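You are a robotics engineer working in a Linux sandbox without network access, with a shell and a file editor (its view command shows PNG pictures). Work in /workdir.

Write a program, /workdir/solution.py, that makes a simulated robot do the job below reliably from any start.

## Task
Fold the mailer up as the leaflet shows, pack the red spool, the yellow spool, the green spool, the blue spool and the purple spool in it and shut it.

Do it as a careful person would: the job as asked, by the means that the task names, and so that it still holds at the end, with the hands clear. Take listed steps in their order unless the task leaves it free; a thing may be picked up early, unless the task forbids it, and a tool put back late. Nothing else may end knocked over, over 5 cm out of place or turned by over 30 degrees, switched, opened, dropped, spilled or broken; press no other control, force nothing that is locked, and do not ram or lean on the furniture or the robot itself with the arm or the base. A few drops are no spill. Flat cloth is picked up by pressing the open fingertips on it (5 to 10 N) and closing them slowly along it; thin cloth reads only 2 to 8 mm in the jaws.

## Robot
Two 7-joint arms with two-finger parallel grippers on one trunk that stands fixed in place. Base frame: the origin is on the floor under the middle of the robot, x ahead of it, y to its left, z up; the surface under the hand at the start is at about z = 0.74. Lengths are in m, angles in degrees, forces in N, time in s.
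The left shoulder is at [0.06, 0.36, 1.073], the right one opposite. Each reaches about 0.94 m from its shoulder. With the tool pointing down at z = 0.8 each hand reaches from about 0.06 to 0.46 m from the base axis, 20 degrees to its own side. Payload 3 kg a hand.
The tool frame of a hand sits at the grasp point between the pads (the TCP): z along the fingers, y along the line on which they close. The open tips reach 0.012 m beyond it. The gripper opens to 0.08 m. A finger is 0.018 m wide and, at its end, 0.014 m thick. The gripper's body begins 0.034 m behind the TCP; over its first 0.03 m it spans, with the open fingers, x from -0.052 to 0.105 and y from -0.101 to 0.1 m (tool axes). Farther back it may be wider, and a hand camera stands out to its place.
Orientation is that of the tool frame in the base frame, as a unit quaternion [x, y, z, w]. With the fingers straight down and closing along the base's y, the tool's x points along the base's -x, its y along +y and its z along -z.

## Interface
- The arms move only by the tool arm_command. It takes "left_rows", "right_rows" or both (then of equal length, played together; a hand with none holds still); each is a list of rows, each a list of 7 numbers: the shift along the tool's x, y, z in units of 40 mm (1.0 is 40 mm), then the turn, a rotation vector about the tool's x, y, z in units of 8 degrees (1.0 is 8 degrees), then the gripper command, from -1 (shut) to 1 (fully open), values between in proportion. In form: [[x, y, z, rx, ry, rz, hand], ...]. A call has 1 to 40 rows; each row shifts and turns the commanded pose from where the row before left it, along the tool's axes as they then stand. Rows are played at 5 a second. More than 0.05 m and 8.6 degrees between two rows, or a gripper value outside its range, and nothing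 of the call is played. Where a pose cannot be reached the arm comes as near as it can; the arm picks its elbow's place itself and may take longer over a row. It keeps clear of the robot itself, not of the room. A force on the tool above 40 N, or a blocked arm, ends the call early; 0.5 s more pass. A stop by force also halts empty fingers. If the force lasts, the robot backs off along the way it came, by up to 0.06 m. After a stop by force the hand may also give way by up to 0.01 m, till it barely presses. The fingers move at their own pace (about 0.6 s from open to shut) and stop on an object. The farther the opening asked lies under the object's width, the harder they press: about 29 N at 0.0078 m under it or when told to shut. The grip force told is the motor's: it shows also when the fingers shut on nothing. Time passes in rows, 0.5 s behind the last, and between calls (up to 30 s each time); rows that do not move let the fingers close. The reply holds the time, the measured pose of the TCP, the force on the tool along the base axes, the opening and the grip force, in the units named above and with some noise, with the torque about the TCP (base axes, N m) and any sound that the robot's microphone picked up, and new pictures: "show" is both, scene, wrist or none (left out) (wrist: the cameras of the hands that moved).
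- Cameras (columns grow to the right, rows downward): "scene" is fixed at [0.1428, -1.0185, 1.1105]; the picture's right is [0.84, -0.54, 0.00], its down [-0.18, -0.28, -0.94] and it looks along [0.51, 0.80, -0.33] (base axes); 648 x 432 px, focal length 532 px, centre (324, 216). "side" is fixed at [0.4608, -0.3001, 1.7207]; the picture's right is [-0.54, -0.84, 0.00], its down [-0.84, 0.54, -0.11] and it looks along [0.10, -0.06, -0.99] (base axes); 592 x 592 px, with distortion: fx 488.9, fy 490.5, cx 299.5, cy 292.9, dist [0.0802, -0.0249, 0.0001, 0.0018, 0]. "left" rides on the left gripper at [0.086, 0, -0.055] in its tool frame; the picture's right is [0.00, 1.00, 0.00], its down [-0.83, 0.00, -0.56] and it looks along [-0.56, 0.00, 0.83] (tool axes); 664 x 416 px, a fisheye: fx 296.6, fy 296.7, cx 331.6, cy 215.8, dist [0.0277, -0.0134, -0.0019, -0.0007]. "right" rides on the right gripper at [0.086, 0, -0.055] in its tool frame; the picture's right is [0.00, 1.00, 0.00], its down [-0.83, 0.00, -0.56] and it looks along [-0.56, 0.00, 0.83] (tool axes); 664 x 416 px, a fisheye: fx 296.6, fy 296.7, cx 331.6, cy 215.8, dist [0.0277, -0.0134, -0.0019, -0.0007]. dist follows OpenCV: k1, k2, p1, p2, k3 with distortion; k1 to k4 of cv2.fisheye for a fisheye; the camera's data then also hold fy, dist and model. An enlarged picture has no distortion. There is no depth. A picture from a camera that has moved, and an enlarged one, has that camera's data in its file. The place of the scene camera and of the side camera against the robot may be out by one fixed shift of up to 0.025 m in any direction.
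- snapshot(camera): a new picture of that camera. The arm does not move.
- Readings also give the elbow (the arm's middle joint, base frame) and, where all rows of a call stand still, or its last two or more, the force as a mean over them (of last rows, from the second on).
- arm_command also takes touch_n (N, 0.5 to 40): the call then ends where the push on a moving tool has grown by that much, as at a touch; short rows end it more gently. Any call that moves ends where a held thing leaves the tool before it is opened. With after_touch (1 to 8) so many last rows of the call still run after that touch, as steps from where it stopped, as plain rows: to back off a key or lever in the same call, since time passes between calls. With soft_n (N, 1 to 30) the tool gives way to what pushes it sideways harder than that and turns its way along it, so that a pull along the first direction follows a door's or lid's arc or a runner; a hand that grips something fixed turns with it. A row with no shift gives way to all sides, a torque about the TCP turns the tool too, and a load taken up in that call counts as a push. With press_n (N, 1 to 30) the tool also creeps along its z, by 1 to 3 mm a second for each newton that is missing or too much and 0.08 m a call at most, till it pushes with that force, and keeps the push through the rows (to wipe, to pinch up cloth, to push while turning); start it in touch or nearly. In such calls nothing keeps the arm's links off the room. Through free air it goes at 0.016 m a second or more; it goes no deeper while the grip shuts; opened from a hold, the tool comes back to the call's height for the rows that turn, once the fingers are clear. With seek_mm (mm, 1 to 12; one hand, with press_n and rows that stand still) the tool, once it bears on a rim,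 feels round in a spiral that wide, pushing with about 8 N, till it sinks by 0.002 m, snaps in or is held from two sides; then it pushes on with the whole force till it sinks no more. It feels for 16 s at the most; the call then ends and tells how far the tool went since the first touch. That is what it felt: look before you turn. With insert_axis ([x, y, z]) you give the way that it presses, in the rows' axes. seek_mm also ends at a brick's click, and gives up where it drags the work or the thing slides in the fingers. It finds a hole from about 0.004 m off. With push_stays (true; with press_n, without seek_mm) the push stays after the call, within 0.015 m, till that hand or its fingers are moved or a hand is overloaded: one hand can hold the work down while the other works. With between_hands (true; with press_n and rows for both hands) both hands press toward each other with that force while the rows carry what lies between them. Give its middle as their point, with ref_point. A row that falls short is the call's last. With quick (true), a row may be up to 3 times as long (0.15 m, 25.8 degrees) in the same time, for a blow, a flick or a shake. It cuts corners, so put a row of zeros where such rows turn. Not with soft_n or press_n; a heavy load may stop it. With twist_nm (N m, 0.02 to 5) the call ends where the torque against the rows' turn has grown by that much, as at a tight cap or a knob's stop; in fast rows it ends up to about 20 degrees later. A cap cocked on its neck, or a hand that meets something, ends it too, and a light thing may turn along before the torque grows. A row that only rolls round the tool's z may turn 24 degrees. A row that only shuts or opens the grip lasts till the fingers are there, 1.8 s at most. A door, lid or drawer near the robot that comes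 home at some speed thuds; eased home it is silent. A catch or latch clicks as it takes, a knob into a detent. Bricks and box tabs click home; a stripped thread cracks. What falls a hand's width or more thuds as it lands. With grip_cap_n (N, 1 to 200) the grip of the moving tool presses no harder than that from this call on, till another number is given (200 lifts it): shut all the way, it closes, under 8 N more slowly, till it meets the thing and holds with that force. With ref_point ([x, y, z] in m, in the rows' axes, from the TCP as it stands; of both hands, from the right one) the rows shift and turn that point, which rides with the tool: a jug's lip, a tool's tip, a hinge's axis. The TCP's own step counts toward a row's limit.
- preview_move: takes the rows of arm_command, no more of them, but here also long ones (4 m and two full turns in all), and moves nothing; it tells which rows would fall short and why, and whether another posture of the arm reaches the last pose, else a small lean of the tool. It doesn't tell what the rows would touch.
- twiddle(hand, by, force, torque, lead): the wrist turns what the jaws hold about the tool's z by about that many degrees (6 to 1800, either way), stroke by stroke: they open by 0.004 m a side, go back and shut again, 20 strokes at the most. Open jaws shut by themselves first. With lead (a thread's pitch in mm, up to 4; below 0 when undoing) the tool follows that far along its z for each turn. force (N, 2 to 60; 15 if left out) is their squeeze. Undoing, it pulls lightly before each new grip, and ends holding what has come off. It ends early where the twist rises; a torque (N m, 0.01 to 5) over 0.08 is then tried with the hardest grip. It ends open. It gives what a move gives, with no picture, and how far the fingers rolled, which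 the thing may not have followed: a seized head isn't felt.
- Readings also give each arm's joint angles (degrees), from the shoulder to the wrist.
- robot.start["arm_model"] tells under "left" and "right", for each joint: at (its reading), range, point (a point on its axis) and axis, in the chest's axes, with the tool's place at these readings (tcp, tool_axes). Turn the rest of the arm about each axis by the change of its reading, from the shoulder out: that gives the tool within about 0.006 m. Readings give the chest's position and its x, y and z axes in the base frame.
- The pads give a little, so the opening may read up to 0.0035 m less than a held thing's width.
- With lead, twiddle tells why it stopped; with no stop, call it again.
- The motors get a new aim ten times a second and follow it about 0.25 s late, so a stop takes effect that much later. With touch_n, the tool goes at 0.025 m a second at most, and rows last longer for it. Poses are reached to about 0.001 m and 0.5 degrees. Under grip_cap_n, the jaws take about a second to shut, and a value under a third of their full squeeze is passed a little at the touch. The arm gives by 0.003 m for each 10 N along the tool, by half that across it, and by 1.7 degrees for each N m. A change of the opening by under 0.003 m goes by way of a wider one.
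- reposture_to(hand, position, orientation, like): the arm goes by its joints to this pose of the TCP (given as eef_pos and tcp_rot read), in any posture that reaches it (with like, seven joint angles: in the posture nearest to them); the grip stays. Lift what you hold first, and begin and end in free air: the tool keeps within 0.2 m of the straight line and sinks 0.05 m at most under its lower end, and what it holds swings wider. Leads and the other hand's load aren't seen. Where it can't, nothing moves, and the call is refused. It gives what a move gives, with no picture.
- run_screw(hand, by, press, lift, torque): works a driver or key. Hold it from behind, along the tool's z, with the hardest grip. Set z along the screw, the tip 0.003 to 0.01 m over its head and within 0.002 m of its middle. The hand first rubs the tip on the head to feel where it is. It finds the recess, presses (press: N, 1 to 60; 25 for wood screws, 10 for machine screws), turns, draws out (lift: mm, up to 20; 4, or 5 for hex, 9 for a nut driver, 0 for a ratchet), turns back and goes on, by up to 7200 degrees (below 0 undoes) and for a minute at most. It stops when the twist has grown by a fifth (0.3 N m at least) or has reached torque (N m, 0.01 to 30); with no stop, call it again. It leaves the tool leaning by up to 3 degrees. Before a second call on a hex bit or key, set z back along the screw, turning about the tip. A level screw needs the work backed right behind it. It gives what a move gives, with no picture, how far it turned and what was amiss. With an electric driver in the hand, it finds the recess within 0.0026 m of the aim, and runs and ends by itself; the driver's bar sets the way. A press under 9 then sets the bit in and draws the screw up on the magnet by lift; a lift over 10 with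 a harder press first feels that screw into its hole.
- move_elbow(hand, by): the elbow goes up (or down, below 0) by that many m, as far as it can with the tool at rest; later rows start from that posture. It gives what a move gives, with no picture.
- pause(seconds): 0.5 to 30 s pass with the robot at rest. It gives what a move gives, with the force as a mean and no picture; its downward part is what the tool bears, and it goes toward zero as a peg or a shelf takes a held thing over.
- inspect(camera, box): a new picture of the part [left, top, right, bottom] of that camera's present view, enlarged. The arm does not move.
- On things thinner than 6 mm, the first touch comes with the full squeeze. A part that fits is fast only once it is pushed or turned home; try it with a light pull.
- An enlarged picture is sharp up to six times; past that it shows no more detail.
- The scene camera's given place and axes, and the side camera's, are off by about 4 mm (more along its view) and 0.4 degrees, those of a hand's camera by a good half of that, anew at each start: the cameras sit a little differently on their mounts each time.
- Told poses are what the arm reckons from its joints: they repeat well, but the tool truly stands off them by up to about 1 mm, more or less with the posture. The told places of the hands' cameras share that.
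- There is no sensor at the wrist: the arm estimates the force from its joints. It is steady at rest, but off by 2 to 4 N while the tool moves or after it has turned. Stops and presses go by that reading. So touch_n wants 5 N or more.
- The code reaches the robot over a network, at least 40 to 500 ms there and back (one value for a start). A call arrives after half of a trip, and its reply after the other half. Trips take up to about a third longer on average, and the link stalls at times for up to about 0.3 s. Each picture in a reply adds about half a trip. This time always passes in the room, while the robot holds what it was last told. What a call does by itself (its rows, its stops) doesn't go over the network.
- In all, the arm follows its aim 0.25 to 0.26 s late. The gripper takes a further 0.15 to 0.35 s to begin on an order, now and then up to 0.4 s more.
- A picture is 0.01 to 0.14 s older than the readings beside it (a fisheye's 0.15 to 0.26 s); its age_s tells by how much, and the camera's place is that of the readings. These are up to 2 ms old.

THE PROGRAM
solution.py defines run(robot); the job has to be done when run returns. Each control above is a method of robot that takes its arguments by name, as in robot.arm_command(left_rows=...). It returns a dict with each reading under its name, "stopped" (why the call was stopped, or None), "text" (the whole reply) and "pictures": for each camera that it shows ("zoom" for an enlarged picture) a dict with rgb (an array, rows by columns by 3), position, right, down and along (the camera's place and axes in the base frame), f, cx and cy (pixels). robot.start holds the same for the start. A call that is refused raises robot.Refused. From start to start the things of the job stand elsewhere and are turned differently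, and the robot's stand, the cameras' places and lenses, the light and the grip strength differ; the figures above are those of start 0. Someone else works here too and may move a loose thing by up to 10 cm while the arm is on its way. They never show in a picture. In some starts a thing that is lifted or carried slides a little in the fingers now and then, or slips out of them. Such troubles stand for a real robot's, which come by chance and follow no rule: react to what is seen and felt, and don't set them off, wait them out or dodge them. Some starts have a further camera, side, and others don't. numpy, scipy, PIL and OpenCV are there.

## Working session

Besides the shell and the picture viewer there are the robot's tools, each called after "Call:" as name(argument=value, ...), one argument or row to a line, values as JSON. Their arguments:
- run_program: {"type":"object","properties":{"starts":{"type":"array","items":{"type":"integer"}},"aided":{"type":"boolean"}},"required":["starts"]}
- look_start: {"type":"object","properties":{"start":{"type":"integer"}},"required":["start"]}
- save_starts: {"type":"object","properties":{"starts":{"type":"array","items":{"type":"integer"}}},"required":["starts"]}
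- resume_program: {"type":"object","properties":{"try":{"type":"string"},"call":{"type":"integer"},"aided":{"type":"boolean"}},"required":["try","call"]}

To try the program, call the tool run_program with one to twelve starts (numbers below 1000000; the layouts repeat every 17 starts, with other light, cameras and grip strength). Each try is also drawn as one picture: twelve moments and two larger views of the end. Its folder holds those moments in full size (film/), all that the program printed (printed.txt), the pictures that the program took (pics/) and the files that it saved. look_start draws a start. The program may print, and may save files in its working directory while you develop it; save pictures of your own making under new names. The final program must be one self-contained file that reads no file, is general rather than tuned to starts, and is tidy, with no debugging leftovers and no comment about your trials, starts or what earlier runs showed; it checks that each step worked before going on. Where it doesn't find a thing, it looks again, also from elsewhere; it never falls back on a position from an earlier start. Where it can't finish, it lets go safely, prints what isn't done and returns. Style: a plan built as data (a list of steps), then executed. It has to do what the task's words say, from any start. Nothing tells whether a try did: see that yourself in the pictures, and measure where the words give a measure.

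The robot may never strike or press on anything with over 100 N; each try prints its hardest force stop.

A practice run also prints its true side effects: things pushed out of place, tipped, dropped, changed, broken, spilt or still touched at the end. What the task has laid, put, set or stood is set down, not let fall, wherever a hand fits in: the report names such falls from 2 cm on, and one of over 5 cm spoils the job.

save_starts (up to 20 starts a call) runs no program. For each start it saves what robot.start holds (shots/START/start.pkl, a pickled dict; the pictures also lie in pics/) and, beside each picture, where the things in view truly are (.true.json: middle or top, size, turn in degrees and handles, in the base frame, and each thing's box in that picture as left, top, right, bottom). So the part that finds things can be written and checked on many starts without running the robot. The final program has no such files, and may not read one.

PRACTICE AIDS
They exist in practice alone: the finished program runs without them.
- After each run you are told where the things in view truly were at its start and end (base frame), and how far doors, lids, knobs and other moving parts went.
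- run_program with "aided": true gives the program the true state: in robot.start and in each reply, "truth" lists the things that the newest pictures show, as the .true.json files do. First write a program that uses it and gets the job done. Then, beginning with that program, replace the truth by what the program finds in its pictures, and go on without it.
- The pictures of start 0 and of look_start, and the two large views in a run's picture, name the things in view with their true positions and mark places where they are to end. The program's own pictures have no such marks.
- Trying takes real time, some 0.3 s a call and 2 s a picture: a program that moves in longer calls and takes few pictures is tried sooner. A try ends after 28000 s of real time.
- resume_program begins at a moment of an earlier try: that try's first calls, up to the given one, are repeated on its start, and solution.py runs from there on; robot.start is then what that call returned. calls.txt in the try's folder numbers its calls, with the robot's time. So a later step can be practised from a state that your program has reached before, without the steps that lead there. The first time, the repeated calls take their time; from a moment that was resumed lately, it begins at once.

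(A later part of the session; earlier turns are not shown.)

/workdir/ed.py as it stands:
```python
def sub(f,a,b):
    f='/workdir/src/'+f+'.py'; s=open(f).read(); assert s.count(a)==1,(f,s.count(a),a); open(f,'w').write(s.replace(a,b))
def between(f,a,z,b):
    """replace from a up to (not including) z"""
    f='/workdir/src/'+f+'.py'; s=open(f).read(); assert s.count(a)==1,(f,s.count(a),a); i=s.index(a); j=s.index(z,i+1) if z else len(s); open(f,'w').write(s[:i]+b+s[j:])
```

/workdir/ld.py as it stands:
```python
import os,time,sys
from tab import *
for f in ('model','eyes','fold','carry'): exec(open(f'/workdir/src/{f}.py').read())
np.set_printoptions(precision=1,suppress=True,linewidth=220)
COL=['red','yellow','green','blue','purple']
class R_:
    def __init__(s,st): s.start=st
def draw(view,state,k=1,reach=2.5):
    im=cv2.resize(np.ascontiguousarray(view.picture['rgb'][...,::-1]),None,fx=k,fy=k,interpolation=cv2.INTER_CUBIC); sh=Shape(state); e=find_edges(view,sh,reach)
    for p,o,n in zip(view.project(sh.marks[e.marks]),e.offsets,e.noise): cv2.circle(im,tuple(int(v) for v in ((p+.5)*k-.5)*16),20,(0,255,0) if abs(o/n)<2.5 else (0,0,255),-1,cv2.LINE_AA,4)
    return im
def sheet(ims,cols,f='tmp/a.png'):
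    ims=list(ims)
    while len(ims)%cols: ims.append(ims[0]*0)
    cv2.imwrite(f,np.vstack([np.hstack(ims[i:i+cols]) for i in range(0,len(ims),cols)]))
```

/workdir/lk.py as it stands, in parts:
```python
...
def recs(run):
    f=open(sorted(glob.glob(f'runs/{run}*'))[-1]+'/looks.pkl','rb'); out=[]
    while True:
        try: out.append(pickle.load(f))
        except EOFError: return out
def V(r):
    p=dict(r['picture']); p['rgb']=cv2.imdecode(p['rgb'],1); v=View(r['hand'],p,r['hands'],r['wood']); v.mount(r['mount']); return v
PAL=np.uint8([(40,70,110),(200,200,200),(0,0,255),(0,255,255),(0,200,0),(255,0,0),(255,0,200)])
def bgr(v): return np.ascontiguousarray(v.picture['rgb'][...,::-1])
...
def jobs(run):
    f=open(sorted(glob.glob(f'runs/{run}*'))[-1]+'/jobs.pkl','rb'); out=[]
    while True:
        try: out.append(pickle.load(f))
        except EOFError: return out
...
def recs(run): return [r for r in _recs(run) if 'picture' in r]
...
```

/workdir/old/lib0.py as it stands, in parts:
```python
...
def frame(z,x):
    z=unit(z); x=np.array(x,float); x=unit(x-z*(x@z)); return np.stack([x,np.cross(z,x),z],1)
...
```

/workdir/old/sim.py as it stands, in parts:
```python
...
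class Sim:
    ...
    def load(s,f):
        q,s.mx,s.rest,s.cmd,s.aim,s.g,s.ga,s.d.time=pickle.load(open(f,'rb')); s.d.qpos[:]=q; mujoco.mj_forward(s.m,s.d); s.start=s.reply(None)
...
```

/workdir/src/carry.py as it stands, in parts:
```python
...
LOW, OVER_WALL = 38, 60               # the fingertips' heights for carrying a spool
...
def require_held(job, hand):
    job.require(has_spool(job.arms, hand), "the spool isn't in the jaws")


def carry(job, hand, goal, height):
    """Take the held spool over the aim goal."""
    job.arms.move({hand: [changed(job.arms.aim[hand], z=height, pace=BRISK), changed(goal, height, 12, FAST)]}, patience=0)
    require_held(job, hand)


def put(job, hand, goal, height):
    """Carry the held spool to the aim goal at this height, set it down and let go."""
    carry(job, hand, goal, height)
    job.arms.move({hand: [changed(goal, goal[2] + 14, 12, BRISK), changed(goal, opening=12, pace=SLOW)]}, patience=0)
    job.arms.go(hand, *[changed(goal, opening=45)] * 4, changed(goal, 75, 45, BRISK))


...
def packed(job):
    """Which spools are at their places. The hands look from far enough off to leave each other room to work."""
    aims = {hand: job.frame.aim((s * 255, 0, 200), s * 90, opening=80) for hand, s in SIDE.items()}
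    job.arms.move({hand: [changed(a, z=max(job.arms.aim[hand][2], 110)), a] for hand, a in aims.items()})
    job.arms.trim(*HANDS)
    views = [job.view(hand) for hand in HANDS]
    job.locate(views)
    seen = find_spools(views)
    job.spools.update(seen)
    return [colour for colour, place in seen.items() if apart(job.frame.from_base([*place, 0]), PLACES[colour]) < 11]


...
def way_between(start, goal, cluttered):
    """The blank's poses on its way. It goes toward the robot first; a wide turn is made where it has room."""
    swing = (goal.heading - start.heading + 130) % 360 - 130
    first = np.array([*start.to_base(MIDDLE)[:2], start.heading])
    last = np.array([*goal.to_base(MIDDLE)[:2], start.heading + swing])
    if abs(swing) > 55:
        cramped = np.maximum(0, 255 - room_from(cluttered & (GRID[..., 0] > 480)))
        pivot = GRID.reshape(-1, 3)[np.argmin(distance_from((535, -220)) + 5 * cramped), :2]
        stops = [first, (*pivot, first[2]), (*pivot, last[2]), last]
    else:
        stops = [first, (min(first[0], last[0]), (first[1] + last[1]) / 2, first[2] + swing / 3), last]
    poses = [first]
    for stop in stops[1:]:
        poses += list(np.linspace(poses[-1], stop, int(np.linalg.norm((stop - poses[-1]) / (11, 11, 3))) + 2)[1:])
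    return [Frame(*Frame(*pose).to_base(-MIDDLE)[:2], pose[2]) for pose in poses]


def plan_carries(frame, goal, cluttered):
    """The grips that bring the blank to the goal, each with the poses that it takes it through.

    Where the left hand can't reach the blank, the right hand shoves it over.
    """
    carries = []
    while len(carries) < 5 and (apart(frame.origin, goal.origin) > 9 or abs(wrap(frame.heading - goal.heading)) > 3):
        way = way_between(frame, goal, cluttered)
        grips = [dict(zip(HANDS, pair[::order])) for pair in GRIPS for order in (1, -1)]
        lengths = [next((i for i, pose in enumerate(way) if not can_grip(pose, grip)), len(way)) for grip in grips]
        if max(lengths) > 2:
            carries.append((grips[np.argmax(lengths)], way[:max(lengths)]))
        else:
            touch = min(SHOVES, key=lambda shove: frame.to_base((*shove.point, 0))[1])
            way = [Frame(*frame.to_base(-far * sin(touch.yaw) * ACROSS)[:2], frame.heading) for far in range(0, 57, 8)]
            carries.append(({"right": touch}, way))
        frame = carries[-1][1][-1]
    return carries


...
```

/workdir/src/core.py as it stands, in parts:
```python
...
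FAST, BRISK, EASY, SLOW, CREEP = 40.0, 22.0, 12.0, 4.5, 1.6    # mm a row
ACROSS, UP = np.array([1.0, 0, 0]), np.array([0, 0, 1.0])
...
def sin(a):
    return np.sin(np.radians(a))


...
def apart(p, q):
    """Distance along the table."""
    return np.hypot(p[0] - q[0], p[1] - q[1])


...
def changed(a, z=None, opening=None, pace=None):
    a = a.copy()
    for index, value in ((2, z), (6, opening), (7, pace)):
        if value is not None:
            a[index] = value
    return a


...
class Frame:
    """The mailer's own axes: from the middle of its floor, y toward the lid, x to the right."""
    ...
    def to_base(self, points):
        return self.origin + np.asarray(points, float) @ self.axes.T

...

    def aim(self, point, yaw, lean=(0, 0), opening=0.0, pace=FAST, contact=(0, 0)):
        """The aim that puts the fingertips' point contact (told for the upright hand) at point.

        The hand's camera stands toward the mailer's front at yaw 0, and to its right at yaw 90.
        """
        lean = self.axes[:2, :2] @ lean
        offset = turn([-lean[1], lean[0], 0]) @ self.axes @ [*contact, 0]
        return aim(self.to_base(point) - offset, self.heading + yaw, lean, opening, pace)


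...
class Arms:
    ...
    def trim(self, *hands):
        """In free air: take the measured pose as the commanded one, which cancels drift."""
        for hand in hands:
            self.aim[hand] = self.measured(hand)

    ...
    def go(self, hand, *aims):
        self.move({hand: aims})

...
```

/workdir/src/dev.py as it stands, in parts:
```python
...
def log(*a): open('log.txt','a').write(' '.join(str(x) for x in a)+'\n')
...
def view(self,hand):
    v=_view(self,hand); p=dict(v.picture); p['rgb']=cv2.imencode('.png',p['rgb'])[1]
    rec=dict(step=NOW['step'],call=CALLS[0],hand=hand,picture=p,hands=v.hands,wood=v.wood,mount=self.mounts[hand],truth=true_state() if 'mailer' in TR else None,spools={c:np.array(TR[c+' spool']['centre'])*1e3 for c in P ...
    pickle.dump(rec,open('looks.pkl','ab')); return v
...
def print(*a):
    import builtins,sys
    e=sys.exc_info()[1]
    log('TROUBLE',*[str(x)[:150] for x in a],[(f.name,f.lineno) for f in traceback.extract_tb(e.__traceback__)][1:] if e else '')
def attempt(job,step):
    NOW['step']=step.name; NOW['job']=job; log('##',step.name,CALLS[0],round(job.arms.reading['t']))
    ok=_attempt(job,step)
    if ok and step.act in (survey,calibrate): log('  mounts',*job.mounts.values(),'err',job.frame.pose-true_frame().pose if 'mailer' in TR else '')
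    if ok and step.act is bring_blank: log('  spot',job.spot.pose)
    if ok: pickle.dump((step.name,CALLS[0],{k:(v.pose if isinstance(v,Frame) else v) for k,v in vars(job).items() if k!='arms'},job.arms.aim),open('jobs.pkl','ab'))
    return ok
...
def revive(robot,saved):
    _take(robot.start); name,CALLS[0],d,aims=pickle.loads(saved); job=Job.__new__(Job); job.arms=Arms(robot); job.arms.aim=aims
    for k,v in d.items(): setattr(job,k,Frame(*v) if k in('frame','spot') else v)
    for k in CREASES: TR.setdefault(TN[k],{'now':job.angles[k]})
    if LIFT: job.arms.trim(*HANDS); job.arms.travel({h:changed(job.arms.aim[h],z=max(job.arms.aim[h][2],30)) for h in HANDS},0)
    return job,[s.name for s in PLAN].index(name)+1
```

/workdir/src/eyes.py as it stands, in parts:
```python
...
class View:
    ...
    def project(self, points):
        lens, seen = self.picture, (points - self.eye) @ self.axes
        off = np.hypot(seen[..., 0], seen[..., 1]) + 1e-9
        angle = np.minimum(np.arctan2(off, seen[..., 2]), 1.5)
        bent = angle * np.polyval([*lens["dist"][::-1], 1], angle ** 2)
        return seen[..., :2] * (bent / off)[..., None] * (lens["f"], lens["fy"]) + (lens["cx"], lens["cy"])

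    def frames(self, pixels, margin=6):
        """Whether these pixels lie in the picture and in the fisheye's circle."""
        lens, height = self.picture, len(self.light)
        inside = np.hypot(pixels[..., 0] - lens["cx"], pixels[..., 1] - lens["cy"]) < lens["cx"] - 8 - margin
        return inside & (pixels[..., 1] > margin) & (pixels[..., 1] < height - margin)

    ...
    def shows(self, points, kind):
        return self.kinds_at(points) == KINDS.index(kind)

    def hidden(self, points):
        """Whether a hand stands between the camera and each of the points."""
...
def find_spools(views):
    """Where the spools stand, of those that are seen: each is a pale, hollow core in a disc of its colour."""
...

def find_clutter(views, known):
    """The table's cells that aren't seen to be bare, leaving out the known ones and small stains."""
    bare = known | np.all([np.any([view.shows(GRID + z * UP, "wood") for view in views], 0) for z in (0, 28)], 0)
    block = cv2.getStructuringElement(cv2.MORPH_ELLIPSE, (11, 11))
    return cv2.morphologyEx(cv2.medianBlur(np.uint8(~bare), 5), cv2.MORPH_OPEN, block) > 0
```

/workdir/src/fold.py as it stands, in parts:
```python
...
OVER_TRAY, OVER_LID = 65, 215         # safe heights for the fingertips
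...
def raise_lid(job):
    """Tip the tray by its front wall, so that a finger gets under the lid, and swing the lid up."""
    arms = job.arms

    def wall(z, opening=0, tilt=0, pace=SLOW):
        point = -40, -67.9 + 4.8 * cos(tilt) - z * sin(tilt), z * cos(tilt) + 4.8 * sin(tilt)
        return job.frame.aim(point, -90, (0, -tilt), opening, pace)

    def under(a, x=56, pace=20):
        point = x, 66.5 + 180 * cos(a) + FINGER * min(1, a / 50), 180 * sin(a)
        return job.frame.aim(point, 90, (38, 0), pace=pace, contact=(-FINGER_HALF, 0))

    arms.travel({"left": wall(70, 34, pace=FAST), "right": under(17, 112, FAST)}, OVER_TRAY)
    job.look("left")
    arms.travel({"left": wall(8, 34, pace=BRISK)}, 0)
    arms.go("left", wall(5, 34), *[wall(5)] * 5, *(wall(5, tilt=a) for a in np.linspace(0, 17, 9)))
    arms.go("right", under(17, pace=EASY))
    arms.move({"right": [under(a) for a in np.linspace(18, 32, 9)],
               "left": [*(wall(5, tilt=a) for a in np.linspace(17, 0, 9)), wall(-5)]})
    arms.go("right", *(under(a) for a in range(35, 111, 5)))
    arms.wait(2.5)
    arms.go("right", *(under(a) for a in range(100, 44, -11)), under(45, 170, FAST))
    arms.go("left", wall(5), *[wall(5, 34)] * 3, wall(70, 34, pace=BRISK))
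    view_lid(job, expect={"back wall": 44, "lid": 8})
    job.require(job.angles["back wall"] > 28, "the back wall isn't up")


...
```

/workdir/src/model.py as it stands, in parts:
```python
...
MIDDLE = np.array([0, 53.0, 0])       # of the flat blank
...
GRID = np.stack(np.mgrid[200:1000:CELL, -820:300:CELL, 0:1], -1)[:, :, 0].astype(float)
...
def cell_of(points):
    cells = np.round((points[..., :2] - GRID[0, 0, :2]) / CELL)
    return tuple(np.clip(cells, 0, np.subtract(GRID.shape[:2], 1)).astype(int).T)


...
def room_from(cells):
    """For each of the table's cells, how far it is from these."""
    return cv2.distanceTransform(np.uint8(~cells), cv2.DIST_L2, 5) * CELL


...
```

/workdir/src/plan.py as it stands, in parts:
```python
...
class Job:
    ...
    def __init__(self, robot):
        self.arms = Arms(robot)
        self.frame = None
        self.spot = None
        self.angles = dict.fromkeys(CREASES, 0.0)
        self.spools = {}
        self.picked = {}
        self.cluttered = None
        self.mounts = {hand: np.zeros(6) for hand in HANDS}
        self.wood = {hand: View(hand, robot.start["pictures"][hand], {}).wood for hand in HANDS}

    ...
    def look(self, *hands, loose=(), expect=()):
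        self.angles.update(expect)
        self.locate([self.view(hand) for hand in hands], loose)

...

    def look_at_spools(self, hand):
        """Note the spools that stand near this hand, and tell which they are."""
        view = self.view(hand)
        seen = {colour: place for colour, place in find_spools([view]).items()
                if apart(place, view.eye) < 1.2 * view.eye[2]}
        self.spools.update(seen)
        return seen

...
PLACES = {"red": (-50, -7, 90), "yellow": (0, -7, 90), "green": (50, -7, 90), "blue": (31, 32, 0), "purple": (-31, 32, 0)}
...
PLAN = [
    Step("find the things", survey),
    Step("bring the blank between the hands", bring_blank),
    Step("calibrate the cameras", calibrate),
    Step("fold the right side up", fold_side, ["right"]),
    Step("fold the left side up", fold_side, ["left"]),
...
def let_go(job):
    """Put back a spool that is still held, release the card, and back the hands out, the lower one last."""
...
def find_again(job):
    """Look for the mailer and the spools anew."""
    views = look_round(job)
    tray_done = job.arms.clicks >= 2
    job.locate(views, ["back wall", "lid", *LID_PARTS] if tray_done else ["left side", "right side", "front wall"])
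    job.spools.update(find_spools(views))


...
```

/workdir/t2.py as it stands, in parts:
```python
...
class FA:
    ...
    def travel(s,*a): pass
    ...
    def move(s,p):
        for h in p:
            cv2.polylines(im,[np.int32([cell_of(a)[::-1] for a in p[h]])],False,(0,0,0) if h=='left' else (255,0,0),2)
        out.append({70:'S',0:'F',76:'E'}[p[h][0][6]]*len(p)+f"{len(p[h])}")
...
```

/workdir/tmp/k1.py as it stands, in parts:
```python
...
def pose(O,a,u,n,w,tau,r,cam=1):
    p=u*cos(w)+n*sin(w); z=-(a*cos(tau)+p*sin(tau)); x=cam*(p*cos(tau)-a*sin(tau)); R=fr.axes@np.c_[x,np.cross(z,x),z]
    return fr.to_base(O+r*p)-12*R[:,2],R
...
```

```bash
cd /workdir && ./lg 068_start207 | sed -n '/## raise/,/## fold the wings/p' | cut -c1-170 | head -14; ./lg 058_start122 | sed -n '/## raise/,/## fold the wings/p' | cut -c1-170 | head -6; python3 - <<'E'
exec(open('lk.py').read())
import json
for n in range(17):
    for f in glob.glob(f'shots/{n}/pics/*.true.json'):
        d=json.load(open(f)); d=d if isinstance(d,list) else d.get('things',d)
        L=[t for t in d if t['name']=='leaflet']
        if L: print(n,L[0]['centre'],L[0].get('yaw'),L[0].get('size'),end='; '); break
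R=recs('068_start207')
sel=[r for r in R if r['step'].startswith('raise')]
print([(r['call'],r['hand']) for r in sel])
cv2.imwrite('tmp/a.png',np.hstack([bgr(V(r)) for r in (sel[0],sel[-1])]))
E
```

```text
## raise the back wall and the lid 140 282
 STOP stopped in row 7 (right hand): the force on the tool passed its limit at 40 N (the readings are from after the stop); the commande
 .141 285s | [-39 -62 70] F[-0 2 -2] o34.0 g0 j-3 | [120 245 57] F[0 -0 4] o14.1 g2 j-45
 .142 288s | [-40 -63 70] F[-1 1 -1] o34.0 g0 j-3 | [119 244 47] F[-0 0 4] o0.0 g0 j-45
 look143 l 0.79 442,-149,6 rs93
 .144 290s | [-41 -63 8] F[0 1 -2] o34.0 g0 j-5 | [119 244 47] F[-1 1 2] o0.0 g0 j-45
 .145 294s | [-40 -65 7] F[1 1 -2] o9.2 g25 j-20 | [119 244 47] F[-0 1 2] o0.0 g0 j-44
 .146 296s | [-41 -66 6] F[-1 -2 -2] o9.2 g25 j-20 | [64 245 48] F[3 4 3] o0.0 g0 j-46
 .147 299s | [-39 -63 4] F[-4 -1 18] o9.6 g25 j-6 | [63 229 90] F[1 2 2] o0.0 g0 j-45
 .148 303s | [-38 -65 4] F[-3 -6 18] o9.2 g25 j-7 | [67 24 170] F[7 12 14] o0.0 g0 j-48
 .149 306s | [-38 -66 3] F[-3 -7 17] o9.2 g25 j-7 | [67 24 169] F[7 11 11] o0.0 g0 j-48
 .150 310s | [-38 -64 3] F[-3 -2 17] o9.2 g25 j-5 | [177 207 122] F[-1 1 2] o0.0 g0 j-42
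 .151 313s | [-39 -63 71] F[-0 1 -2] o34.0 g0 j-4 | [178 208 122] F[-1 1 2] o0.0 g0 j-42
 .152 316s | [-170 69 215] F[-0 0 -0] o60.3 g0 j1 | [171 72 216] F[1 1 0] o60.7 g0 j-42
## raise the back wall and the lid 146 300
 STOP stopped in row 7 (right hand): the force on the tool passed its limit at 40 N (the readings are from after the stop); the commande
 .147 302s 459,-174,4 wt86 iw93 t0 | [-42 -63 68] F[2 -2 0] o34 j-11 | [120 244 53] F[1 -2 4] o0 j-47
 .148 305s 459,-174,4 wt86 iw93 t0 | [-42 -62 70] F[1 -3 -0] o34 j-11 | [120 242 48] F[-0 -2 6] o0 j-47
 look149 l 0.90 err [1.9 0.5 -0.6] 461,-174,3 rs93
 .150 307s 459,-174,4 wt86 iw93 t0 | [-41 -61 8] F[0 -3 1] o34 j-13 | [120 242 47] F[0 0 4] o0 j-47
[(143, 'left'), (153, 'left'), (154, 'right')]
```

View /workdir/tmp/a.png

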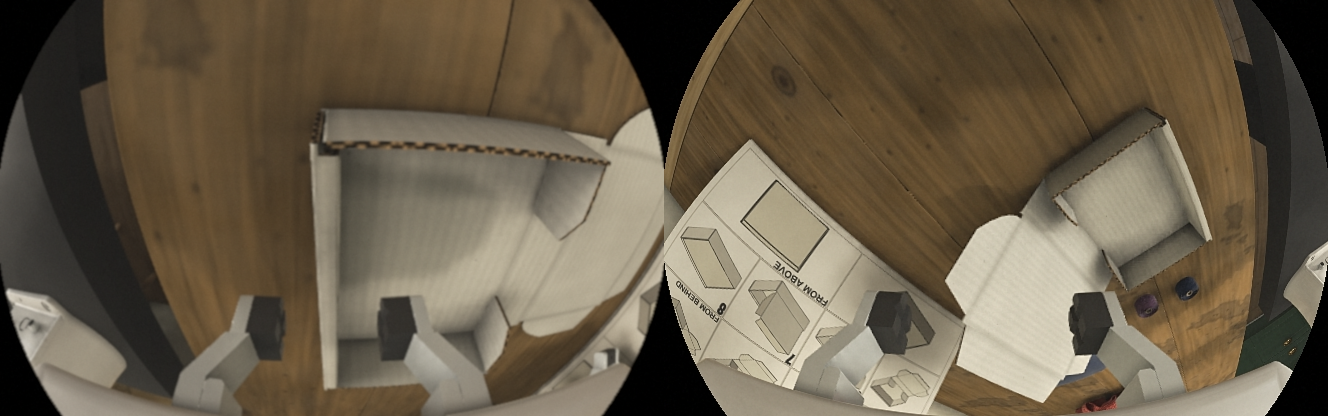

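```bash
cd /workdir && python3 - <<'E'
import cv2,glob,numpy as np,json
out=[]
for r in ('068_start207','058_start122'):
    fs=sorted(glob.glob(f'runs/{r}/film/*'))
    a,b=cv2.imread(fs[0],0),cv2.imread(fs[-1],0)
    out.append(np.dstack([a,a,b]))
cv2.imwrite('tmp/a.png',np.hstack(out))
import pickle
for n in range(17):
    for f in glob.glob(f'shots/{n}/pics/*.true.json'):
        s=open(f).read()
        if 'leaflet' in s:
            i=s.index('leaflet'); print(n,' '.join(s[i:i+300].split())[:150]); break
E
grep -ho "leaflet middle [^;]*" -r runs/*/*.txt 2>/dev/null | sort | uniq -c | head -20; ls runs/068_start207
```

```text
calls.txt
film
film.png
jobs.pkl
log.txt
looks.pkl
pics
printed.txt
solution.py
```

View /workdir/tmp/a.png

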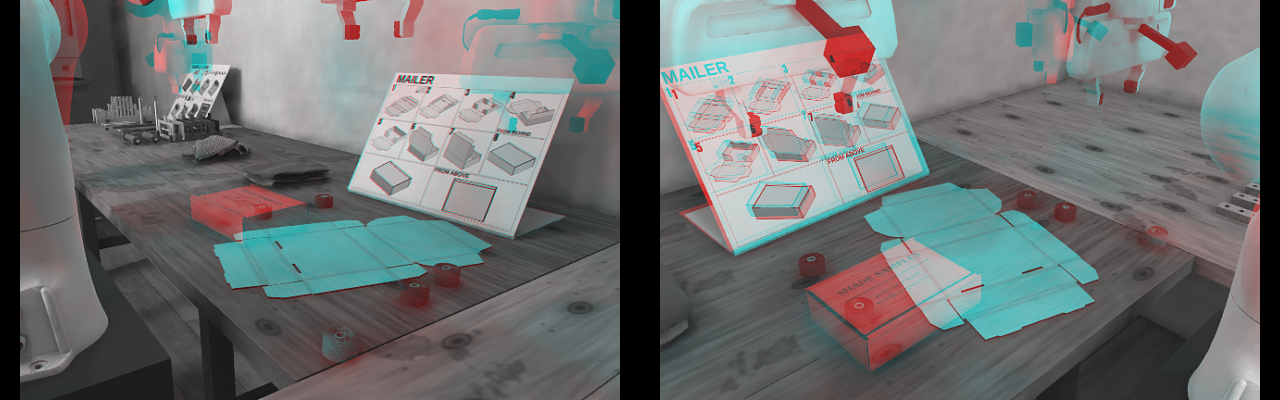

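```bash
cd /workdir && cat > clr.py <<'E'
exec(open('lk.py').read())
import sys
for d in sorted(sum([glob.glob(f'runs/{a}_*') for a in sys.argv[1:]],[])):
    J=jobs(d[5:]); n=int(d.split('start')[1])
    r=[j[2] for j in J if j[0].startswith('seat')]
    if not r: continue
    r=r[0]; fr=Frame(*r['frame']); cl=r['cluttered']
    ys=np.arange(200,500,2)
    free=[next((y for y in ys if cl[cell_of(fr.to_base((x,y,0)))]),500) for x in (0,80,170)]
    print(n,'L',n%17,'spot',r['spot'],'drift',(fr.pose-r['spot']).round(),'free',*free)
E
python3 clr.py 058 067 068 | sort -k3,3n
```

```text
119 L 0 spot [ 475. -180.    0.] drift [12. -1. -4.] free 344 354 368
204 L 0 spot [ 475. -180.    0.] drift [ 7. -2. -0.] free 358 350 358
120 L 1 spot [ 475. -180.    0.] drift [ 9. -2.  2.] free 304 290 282
205 L 1 spot [ 475. -180.    0.] drift [ 5.  1. -0.] free 300 296 292
121 L 2 spot [ 475. -200.   -3.] drift [ 9. -1.  3.] free 500 368 368
206 L 2 spot [ 475. -200.   -3.] drift [12. -1. -4.] free 386 376 388
122 L 3 spot [ 445. -170.    3.] drift [14. -3.  0.] free 272 272 274
207 L 3 spot [ 435. -150.    6.] drift [ 8.  2. -0.] free 286 282 276
140 L 4 spot [ 475. -180.    0.] drift [10. -0. -2.] free 350 360 388
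124 L 5 spot [ 475. -180.    0.] drift [ 3. -6.  3.] free 398 362 358
209 L 5 spot [ 475. -180.    0.] drift [ 5. -2. -2.] free 374 372 364
142 L 6 spot [ 475. -200.   -3.] drift [ 3. -3.  1.] free 406 394 392
143 L 7 spot [ 475. -200.   -3.] drift [9. 0. 1.] free 306 312 324
144 L 8 spot [ 475. -180.    0.] drift [ 6. -1. -2.] free 318 306 336
145 L 9 spot [ 475. -180.    0.] drift [15.  0.  0.] free 340 352 356
129 L 10 spot [ 475. -180.    0.] drift [ 8. -3.  1.] free 388 404 422
214 L 10 spot [ 475. -180.    0.] drift [ 7. -3.  0.] free 384 400 424
147 L 11 spot [ 475. -180.    0.] drift [10. -3.  2.] free 442 412 380
148 L 12 spot [ 465. -210.   -3.] drift [ 7. -1. -0.] free 288 304 326
149 L 13 spot [ 475. -180.    0.] drift [ 6.  1. -1.] free 446 436 424
133 L 14 spot [ 475. -230.   -9.] drift [9. 2. 2.] free 326 332 336
201 L 14 spot [ 475. -230.   -9.] drift [ 8. -3.  1.] free 326 334 338
151 L 15 spot [ 475. -180.    0.] drift [ 5. -0. -1.] free 342 352 364
152 L 16 spot [ 475. -180.    0.] drift [5. 1. 0.] free 382 374 366
203 L 16 spot [ 475. -180.    0.] drift [10. -0. -1.] free 378 372 362
```

```bash
cd /workdir; PYTHONPATH=. python3 - <<'E'
from ed import *
sub('fold','''    arms.travel({"left": wall(70, 34, pace=FAST), "right": under(17, 112, FAST)}, OVER_TRAY)
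    job.look("left")
    arms.travel({"left": wall(8, 34, pace=BRISK)}, 0)
    arms.go("left", wall(5, 34), *[wall(5)] * 5, *(wall(5, tilt=a) for a in np.linspace(0, 17, 9)))
''','''    arms.travel({"left": wall(70, 34, pace=FAST), "right": under(35, 112, FAST)}, OVER_TRAY)
    job.look("left")
    arms.travel({"left": wall(8, 34, pace=BRISK)}, 0)
    arms.go("left", wall(5, 34), *[wall(5)] * 5)
    room = room_from(job.cluttered)[cell_of(job.frame.to_base((170, 250, 0)))]
    job.frame = job.frame.shifted(0, -np.clip(55 - room, 0, 25))
    arms.move({"left": [wall(5)], "right": [under(17, 112, EASY)]})
    arms.trim("right")
    arms.go("left", *(wall(5, tilt=a) for a in np.linspace(0, 17, 9)))
''')
sub('fold','''    """Tip the tray by its front wall, so that a finger gets under the lid, and swing the lid up."""''',
'''    """Tip the tray by its front wall, so that a finger gets under the lid, and swing the lid up.

    Where that hand lacks room behind the lid, the tray is drawn forward first.
    """''')
sub('core','''    def aim(self, point, yaw, lean=(0, 0)''','''    def shifted(self, x, y):
        return Frame(*self.to_base((x, y, 0))[:2], self.heading)

    def aim(self, point, yaw, lean=(0, 0)''')
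sub('carry','''[Frame(*frame.to_base(-far * sin(touch.yaw) * ACROSS)[:2], frame.heading) for far''','''[frame.shifted(-far * sin(touch.yaw), 0) for far''')
sub('carry','''[Frame(*Frame(*pose).to_base(-MIDDLE)[:2], pose[2]) for pose in poses]''','''[Frame(*pose).shifted(*-MIDDLE[:2]) for pose in poses]''')
between('carry','def carry(job','def put(','''def way_round(job, start, goal):
    """The point by which the way from start to goal is short and keeps off the other things on the table."""
    points = (start[:2] + goal[:2]) / 2 + np.mgrid[-160:161:20, -160:161:20].reshape(2, -1).T
    legs = np.concatenate([np.linspace(end[:2], points, 15) for end in (start, goal)])
    cramped = np.maximum(55 - room_from(job.cluttered)[cell_of(legs)], 0).sum(1)
    return points[np.argmin(np.hypot(apart(points.T, start), apart(points.T, goal)) + cramped)]


def carry(job, hand, goal, height):
    """Take the held spool over the aim goal, keeping it low."""
    start, goal = changed(job.arms.aim[hand], z=height), changed(goal, height, 12, FAST)
    halfway = np.r_[way_round(job, start, goal), (start[2:] + goal[2:]) / 2]
    job.arms.move({hand: [changed(start, pace=BRISK), halfway, goal]}, patience=0)
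    require_held(job, hand)


''')
E
cat > t3.py <<'E'
exec(open('lk.py').read())
class J: pass
for run,a,b in (('068_start204',(766,-172),(624,76)),('068_start204',(532,-100),(433,69)),('067_start152',(785,-151),(537,88)),('058_start120',(606,-561),(426,33)),('068_start207',(314,-585),(435,-350)),('068_start201',(350,-667),(450,-430)),('068_start214',(776,-133),(556,29))):
    j=J(); j.cluttered=jobs(run)[0][2]['cluttered']; a,b=np.array(a,float),np.array(b,float)
    print(run,way_round(j,a,b)-(a+b)/2)
E
python3 t3.py; for d in runs/068_*; do ./lg $(basename $d) | grep -c '^ spools'; done | tr '\n' ' '; for d in runs/068_*; do ./lg $(basename $d) | grep -v '^ \.' | grep -A1 '^ spools' | grep -c box; done | tr '\n' ' '
```

```text
068_start204 [-60.   0.]
068_start204 [0. 0.]
067_start152 [  0. -20.]
058_start120 [0. 0.]
068_start207 [0. 0.]
068_start201 [0. 0.]
068_start214 [0. 0.]
11 9 9 11 13 11 9 13 0 0 0 0 0 0 0 0 
```

```bash
cd /workdir && cat > tmp/faults.py <<'E'
_carry=carry; DROP={'yellow':(LOW,0.5),'green':(OVER_WALL,0.78),'blue':(OVER_WALL,0.72)}
def carry(job,hand,goal,height):
    c=NOW['step'].split()[2]
    if c in DROP and DROP[c][0]==height:
        k=DROP.pop(c)[1]; a=changed(job.arms.aim[hand],z=height); m=a+(changed(goal,height,12,FAST)-a)*k
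        job.arms.go(hand,changed(a,pace=BRISK),m,*[changed(m,opening=48)]*3,*[m]*4); log('  DROPPED',c)
    _carry(job,hand,goal,height)
_pick=pick; SH={'red':(60,-70),'purple':(-70,60)}
def pick(job,hand,colour,yaw):
    if colour in SH: job.spools[colour]=job.spools[colour]+SH.pop(colour)
    _pick(job,hand,colour,yaw)
def after(job):
    for s in PLAN[12:]:
        if not attempt(job,s): break
    let_go(job)
E
./rs 068_start207 'seat' 2 "$(cat tmp/faults.py)"
```

```text
resume at call 140
```

Call:
resume_program(
  try="068_start207",
  call=140,
  aided=true,
)

```text
start 207: the program ran to its end; ended at 662 s after 171 calls; force stops 1, the hardest at 40 N; side effects: green spool was let fall 3 cm into its place; picture: runs/073_start207/film.png
truly, at the start (base frame, m): mailer middle [0.465, -0.346, 0.741], turned -106.0 degrees; red spool middle [0.54, -0.533, 0.751], turned -97.0 degrees; mailer inside top [0.467, -0.346, 0.743], turned -106.0 degrees; yellow spool middle [0.314, -0.585, 0.751], turned -159.0 degrees; green spool middle [0.464, -0.546, 0.751], turned -172.0 degrees; blue spool middle [0.618, -0.138, 0.751], turned 69.0 degrees; purple spool middle [0.477, -0.128, 0.751], turned -146.0 degrees; mailer right side middle [0.433, -0.456, 0.741], turned to 0.0 degrees (shut 90.0, open 0.0); mailer right back ear middle [0.519, -0.48, 0.741], turned to 0.0 degrees (shut 90.0, open 0.0); mailer right front ear middle [0.345, -0.43, 0.741], turned to -0.0 degrees (shut 90.0, open 0.0); mailer back wall middle [0.551, -0.371, 0.741], turned to -0.0 degrees (shut 90.0, open 0.0); mailer right lid wing middle [0.605, -0.494, 0.741], turned to 0.0 degrees (shut 90.0, open 0.0); mailer front wall middle [0.379, -0.321, 0.741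], turned to -0.0 degrees (shut 90.0, open 0.0); mailer left front ear middle [0.409, -0.211, 0.741], turned to -0.0 degrees (shut 90.0, open 0.0); mailer wall top middle [0.355, -0.314, 0.741], turned to -0.0 degrees (shut 90.0, open 0.0); mailer lid middle [0.632, -0.394, 0.741], turned to -0.0 degrees (shut 90.0, open 0.0)
truly, at the end (base frame, m): mailer middle [0.419, -0.151, 0.741], turned -84.0 degrees; red spool middle [0.406, -0.1, 0.754], turned -121.0 degrees; mailer inside top [0.421, -0.151, 0.743], turned -84.0 degrees; yellow spool middle [0.413, -0.149, 0.754], turned -150.0 degrees; green spool middle [0.422, -0.221, 0.762], turned -174.0 degrees; blue spool middle [0.403, 0.071, 0.751], turned 69.0 degrees; purple spool middle [0.478, 0.062, 0.751], turned -146.0 degrees; folded blue t-shirt middle [0.686, 0.116, 0.77], turned -89.0 degrees; folded yellow t-shirt middle [0.691, 0.122, 0.75], turned -91.0 degrees; mailer left lid wing middle [0.533, -0.055, 0.835], turned to 103.5 degrees (shut 90.0, open 0.0); mailer left side middle [0.409, -0.059, 0.764], turned to 89.0 degrees (shut 90.0, open 0.0); mailer left back ear middle [0.475, -0.078, 0.764], turned to 89.9 degrees (shut 90.0, open 0.0); mailer right lid wing middle [0.551, -0.22, 0.835], turned to 103.5 degrees (shut 90.0, open 0.0); mailer lid flap middle [0.585, -0.133, 0.889], turned to 51.5 degrees (shut 90.0, open 0.0); mailer lid middle [0.554, -0.136, 0.823], turned to 8.2 degrees (shut 90.0, open 0.0)
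truly, parts that move: mailer right side turns from 90 (shut) to 0 (open) degrees: 0 at the start, -0.2 to 138.9 on the way, 89 at the end; mailer right back ear turns from 90 (shut) to 0 (open) degrees: 0 at the start, -9.4 to 160.6 on the way, 89.9 at the end; mailer right front ear turns from 90 (shut) to 0 (open) degrees: -0 at the start, -9.4 to 131.3 on the way, 89.6 at the end; mailer back wall turns from 90 (shut) to 0 (open) degrees: -0 at the start, -0.3 to 45.4 on the way, 45 at the end; mailer right lid wing turns from 90 (shut) to 0 (open) degrees: 0 at the start, -2.3 to 172 on the way, 103.5 at the end; mailer front wall turns from 90 (shut) to 0 (open) degrees: -0 at the start, -0 to 90.9 on the way, 89.3 at the end; mailer left front ear turns from 90 (shut) to 0 (open) degrees: -0 at the start, -8.4 to 133.7 on the way, 89.6 at the end; mailer wall top turns from 90 (shut) to 0 (open) degrees: -0 at the start, -0 to 87 on the way, 86.1 at the end
```

```bash
cd /workdir && ./lg 073 | sed -n '1,/## fold the wings/p' | cut -c1-150; ./lg 073 | sed -n '/## fold the wings/,$p' | grep -v '^ \.' | grep -v '^ look' | cut -c1-170
```

```text
## raise the back wall and the lid 140
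 .141 285s 442,-149,6 wt86 iw93 t0 | [-40 -61 70] F[0 1 -2] o34.0 g0 j-3 | [120 224 98] F[-0 1 3] o0.0 g20 j-44
 look142 l 0.78 err [-0.1 0.1 -0.3] 442,-149,6 rs93 rbe93
 .143 287s 442,-149,6 wt86 iw93 t0 | [-42 -63 9] F[-1 1 -1] o34.0 g0 j-3 | [120 224 98] F[-1 1 3] o0.0 g20 j-44
 .144 289s 443,-149,6 wt86 iw94 t0 | [-40 -64 5] F[-1 1 -1] o9.2 g25 j-3 | [120 223 98] F[-1 1 3] o0.0 g20 j-44
 .145 291s 418,-152,6 wt86 iw94 t0 | [-40 -64 5] F[1 2 -1] o9.2 g25 j-3 | [120 243 47] F[-0 2 3] o0.0 g19 j-46
 .146 293s 415,-151,6 wt86 iw94 t16 | [-40 -62 6] F[1 1 -2] o9.2 g25 j-18 | [121 245 47] F[0 2 3] o0.0 g20 j-46
 .147 295s 415,-148,8 wt86 iw94 bw50 rw-2 t16 | [-39 -62 6] F[-2 -2 -2] o9.2 g25 j-18 | [77 243 48] F[4 3 4] o0.0 g19 j-48
 .148 298s 420,-149,9 wt86 iw94 bw35 l12 t3 | [-40 -64 5] F[-7 -1 19] o9.6 g25 j-4 | [79 221 90] F[2 2 2] o0.0 g20 j-46
 .149 302s 415,-154,5 wt87 iw94 bw93 l22 t3 | [-39 -64 3] F[-2 -7 15] o9.2 g26 j-6 | [64 26 168] F[9 12 12] o0.0 g19 j-50
 .150 305s 414,-154,5 wt87 iw94 bw93 l22 t3 | [-39 -63 3] F[-4 -9 16] o9.2 g25 j-6 | [64 27 167] F[9 12 12] o0.0 g20 j-50
 .151 309s 417,-153,6 wt87 iw94 bw93 t0 | [-39 -64 3] F[-3 -5 15] o9.2 g25 j-4 | [177 205 122] F[-1 1 2] o0.0 g19 j-43
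 .152 312s 417,-151,6 wt86 iw93 bw93 t0 | [-40 -63 70] F[1 1 -2] o34.0 g0 j-4 | [179 205 122] F[-0 1 2] o0.0 g20 j-43
 .153 315s 417,-151,6 bw43 l8 t0 | [-169 70 215] F[-1 1 -1] o60.3 g0 j1 | [170 68 215] F[-1 2 1] o59.6 g0 j-44
 look155 lr 0.84 err [0.1 -0.8 -0 ] 417,-152,6 bw45 l7 ls93 lbe95 rbe94
## fold the wings and the flap in 155
## fold the wings and the flap in 155
## pack the red spool 173 392
 box b[-223 7] p[-206 79] y[421 -152] r[416 76] g[401 0]
 spools r
TROUBLE Couldn't pack the red spool: the red spool isn't to be seen [('pack', 1087), ('pick', 1541), ('pick', 1008), ('require', 1252)]
 box b[-224 7] p[-207 78] y[421 -152] r[415 76] g[399 1]
 spools r green[1.7 -1.7] red[0.7 -1.7]
 box b[-224 7] p[-206 79] y[421 -151] r[-51 -9] g[400 4]
## pack the yellow spool 202 446
 box b[-224 6] p[-206 79] y[421 -151] r[-50 -9] g[400 4]
 spools r yellow[-1.8 -3.1]
 DROPPED yellow
TROUBLE Couldn't pack the yellow spool: the spool isn't in the jaws [('pack', 1089), ('carry', 1537), ('carry', 1039), ('require_held', 1023), ('require', 1252)]
 box b[-224 6] p[-206 79] y[317 -77] r[-50 -8] g[398 2]
 spools r yellow[-0.2 -2.5] green[-2.2 -0.5]
 box b[-223 6] p[-206 79] y[-4 -8] r[-50 -9] g[398 -0]
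## pack the green spool 234 508
 box b[-223 5] p[-206 78] y[-4 -8] r[-50 -10] g[398 -1]
 spools r green[-1 -2.6]
 DROPPED green
TROUBLE Couldn't pack the green spool: the spool isn't in the jaws [('pack', 1091), ('put', 1044), ('carry', 1537), ('carry', 1039), ('require_held', 1023), ('require', 1
 box b[-224 5] p[-206 78] y[-4 -9] r[-51 -10] g[400 -1]
 spools r
TROUBLE Couldn't pack the green spool: the green spool isn't to be seen [('pack', 1087), ('pick', 1541), ('pick', 1008), ('require', 1252)]
 box b[-224 4] p[-206 78] y[-5 -9] r[-50 -10] g[400 -1]
 spools r
TROUBLE Couldn't pack the green spool: the green spool isn't to be seen [('pack', 1087), ('pick', 1541), ('pick', 1008), ('require', 1252)]
 box b[-224 6] p[-206 78] y[-3 -8] r[-50 -10] g[400 -0]
 spools r
TROUBLE Couldn't pack the green spool: the green spool isn't to be seen [('pack', 1087), ('pick', 1541), ('pick', 1008), ('require', 1252)]
```

```bash
cd /workdir && ./lg 073 | grep -B1 -A1 'STOP.*force' | cut -c1-200; ./lg 073 | grep -A4 'DROPPED green' | cut -c1-170; python3 - <<'E'
exec(open('lk.py').read())
R=[r for r in recs('073') if r['step'].startswith('pack the green')]
print([(r['call'],r['hand'][0]) for r in R])
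sel=[R[i] for i in (4,6,8,9)]
a=[bgr(V(r)) for r in sel]
cv2.imwrite('tmp/a.png',np.vstack([np.hstack(a[:2]),np.hstack(a[2:])]))
E
```

```text
 DROPPED green
 .244 526s 419,-151,6 wt86 iw93 bw45 rw104 t0 | [-255 1 200] F[-0 1 -2] o79.9 g0 j7 | [50 -4 59] F[-0 1 -0] o11.8 g0 j26
TROUBLE Couldn't pack the green spool: the spool isn't in the jaws [('pack', 1091), ('put', 1044), ('carry', 1537), ('carry', 1039), ('require_held', 1023), ('require', 1
 .245 529s 419,-151,6 wt86 iw93 bw45 rw104 t0 | [-256 1 280] F[0 1 -2] o79.9 g0 j9 | [50 -4 59] F[-1 1 0] o11.8 g0 j26
 .246 532s 419,-151,6 wt86 iw93 bw45 l8 rw104 t0 | [-256 1 280] F[-0 1 -1] o79.9 g0 j8 | [49 -4 139] F[-1 1 -0] o40.0 g0 j-15
[(236, 'l'), (237, 'r'), (239, 'r'), (242, 'l'), (250, 'l'), (251, 'r'), (253, 'l'), (254, 'r'), (256, 'l'), (257, 'r'), (259, 'l'), (260, 'r'), (262, 'l'), (263, 'r'), (265, 'r'), (271, 'l'), (272, 'r'), (274, 'l'), (275, 'r'), (277, 'l'), (278, 'r'), (280, 'l'), (281, 'r'), (283, 'l'), (284, 'r'), (286, 'r'), (292, 'l'), (293, 'r'), (295, 'l'), (296, 'r'), (298, 'l'), (299, 'r'), (301, 'l'), (302, 'r'), (304, 'l'), (305, 'r'), (307, 'r')]
```

View /workdir/tmp/a.png

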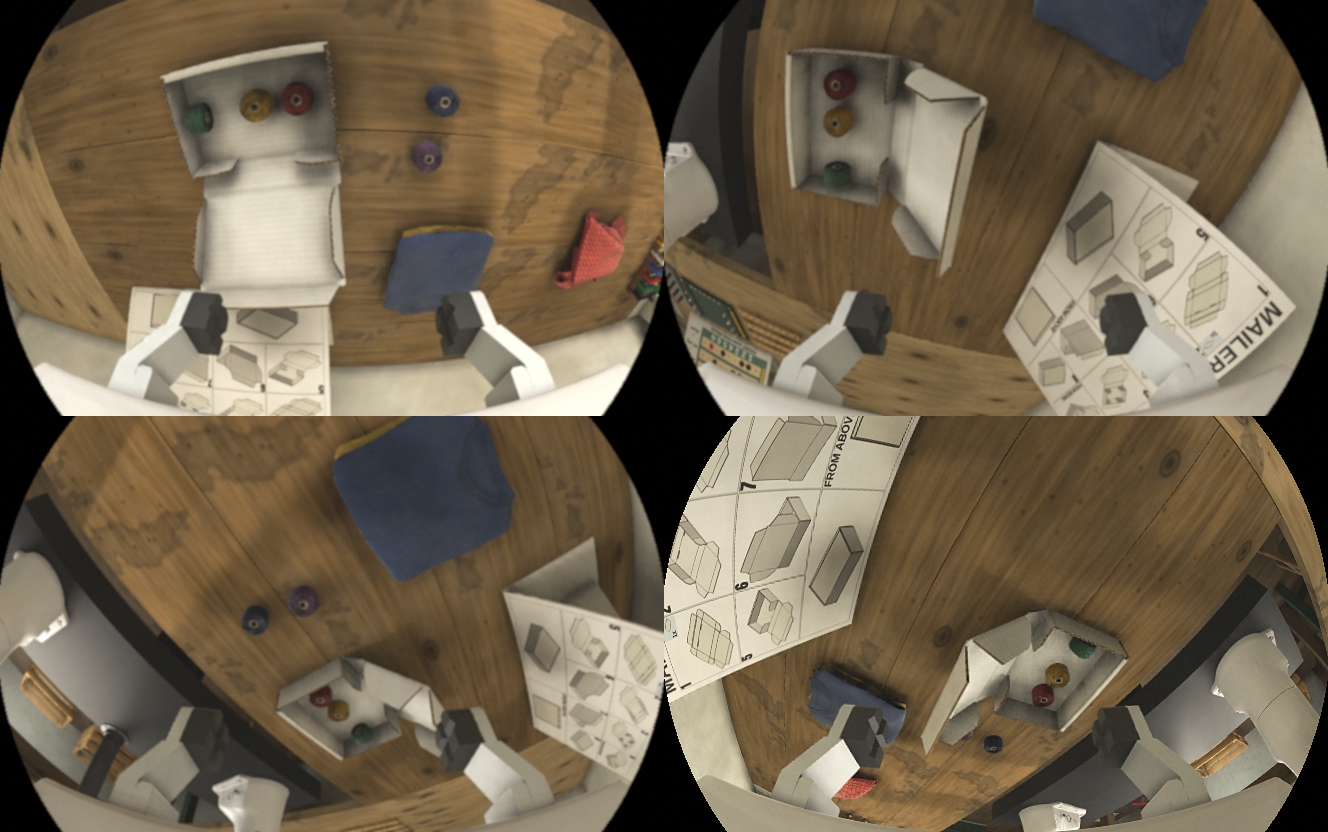

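```bash
cd /workdir; cat > b1.py <<'E'
exec(open('lk.py').read())
R=[r for r in recs('073') if r['step'].startswith('pack the green') and 250<=r['call']<=263]
out=[];out2=[]
for r in R:
    v=V(r); p=np.array([422,-221,22.]); px=v.project(p)
    if not v.frames(px) or v.hidden(p[None])[0]: continue
    c=lambda im:cv2.resize(cv2.getRectSubPix(im,(56,56),tuple(map(float,px))),(168,168),interpolation=cv2.INTER_CUBIC)
    out.append(np.vstack([np.uint8(np.clip(c(bgr(v))*1.7,0,255)),c(PAL[v.kind])]))
cv2.imwrite('tmp/a.png',np.hstack(out))
E
python3 b1.py
```

```text
(no output)
```

View /workdir/tmp/a.png

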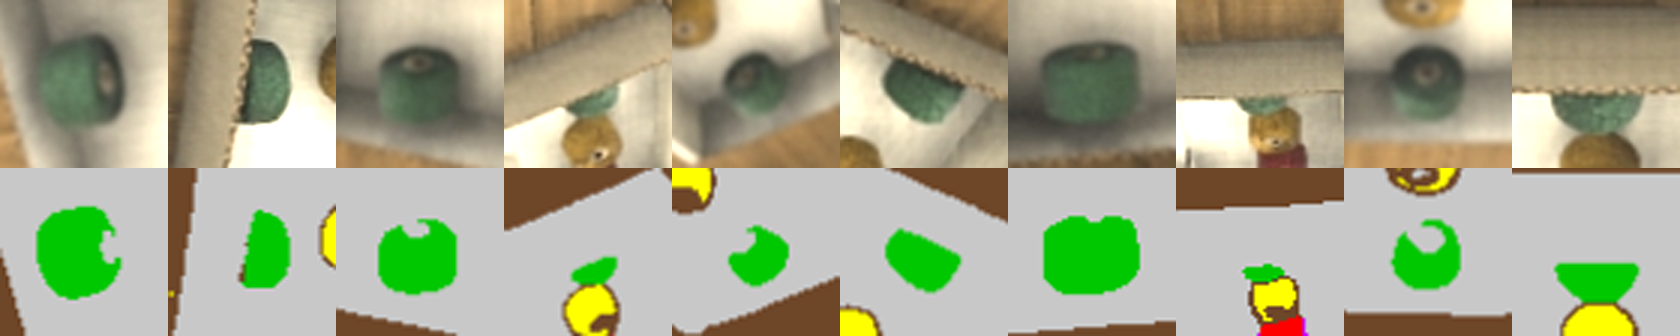

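```bash
cd /workdir && PYTHONPATH=. python3 - <<'E'
from ed import *
sub('eyes','''def find_clutter(''','''def find_tipped(views, colours, cluttered):
    """Where these spools stand on their rims, of those that are seen: each is just a small patch of its colour."""
    places = {}
    for colour in colours:
        masks = [np.float32(view.shows(GRID + 21 * UP, colour)) for view in views]
        patches = np.maximum([cv2.GaussianBlur(m, (0, 0), 3) - 1.5 * cv2.GaussianBlur(m, (0, 0), 9) for m in masks], 0)
        likeness = np.linalg.norm(patches, axis=0) * ~cluttered
        if likeness.max() > 0.25:
            places[colour] = GRID.reshape(-1, 3)[np.argmax(likeness), :2]
    return places


def find_clutter(''')
sub('plan','''        self.picked = {}
''','''        self.tipped = set()
        self.picked = {}
''')
sub('plan','''    def look_at_spools(self, hand):''','''    def spools_in(self, views):
        return {**find_tipped(views, self.tipped, self.cluttered), **find_spools(views)}

    def look_at_spools(self, hand):''')
sub('plan','find_spools([view]).items()','self.spools_in([view]).items()')
sub('plan','''    job.spools.update(find_spools(views))''','''    job.tipped = set(PLACES) - set(find_spools(views))
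    job.spools.update(job.spools_in(views))''')
sub('carry','seen = find_spools(views)','seen = job.spools_in(views)')
sub('dev','job.arms.aim=aims','job.arms.aim=aims; job.tipped=set(); job.arms.clicks=2*(d["angles"]["inner wall"]>80)')
E
cat > b2.py <<'E'
exec(open('lk.py').read())
R=[r for r in recs('073') if r['step'].startswith('pack the green')]
cl=jobs('073')[0][2]['cluttered']
for a,b in ((250,260),(262,263)):
    print(find_tipped([V(r) for r in R if a<=r['call']<=b],PLACES,cl))
for d in sorted(glob.glob('runs/06[78]_*')):
    R=recs(d[5:]); J=jobs(d[5:])[0][2]
    f=find_tipped([V(r) for r in R if r['step'].startswith('find')],PLACES,J['cluttered'])
    print(d[-3:],[round(apart(f[c],p)) if c in f else None for c,p in J['spools'].items()],end='; ')
E
python3 b2.py; grep -n "^ *24[2-5]\b" runs/073_start207/calls.txt | cut -c1-100; head -3 runs/073_start207/calls.txt | cut -c1-100
```

```text
{'red': array([ 408., -104.]), 'yellow': array([ 416., -156.]), 'green': array([ 420., -224.]), 'blue': array([404.,  60.]), 'purple': array([476.,  56.])}
{'red': array([ 408., -108.]), 'yellow': array([ 416., -164.]), 'green': array([ 424., -240.]), 'blue': array([404.,  60.]), 'purple': array([476.,  60.])}
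140 [4, 1, 12, 8, 7]; 142 [8, 4, 5, 22, 8]; 143 [9, 15, 4, 5, 991]; 144 [10, 16, 4, 25, 12]; 145 [11, 12, 7, 8, 8]; 147 [8, 5, 3, 13, 5]; 148 [7, 5, 18, 13, 21]; 149 [2, 24, 10, 7, 17]; 151 [4, 5, 10, 5, 10]; 152 [5, 9, 4, 8, 13]; 201 [17, 4, 11, 3, 11]; 203 [10, 10, 8, 10, 8]; 204 [6, 20, 12, 21, 5]; 205 [9, 7, 1, 23, 4]; 206 [6, 8, 21, 9, 11]; 207 [4, 2, 12, 4, 19]; 209 [4, 20, 5, 21, 4]; 214 [15, 13, 15, 3, 10]; 242:242 520.9 s snapshot
243:243 525.1 s arm_command
244:244 526.4 s arm_command
245:245 529.1 s arm_command
1 1.6 s arm_command
2 1.8 s snapshot
3 2.2 s snapshot
```

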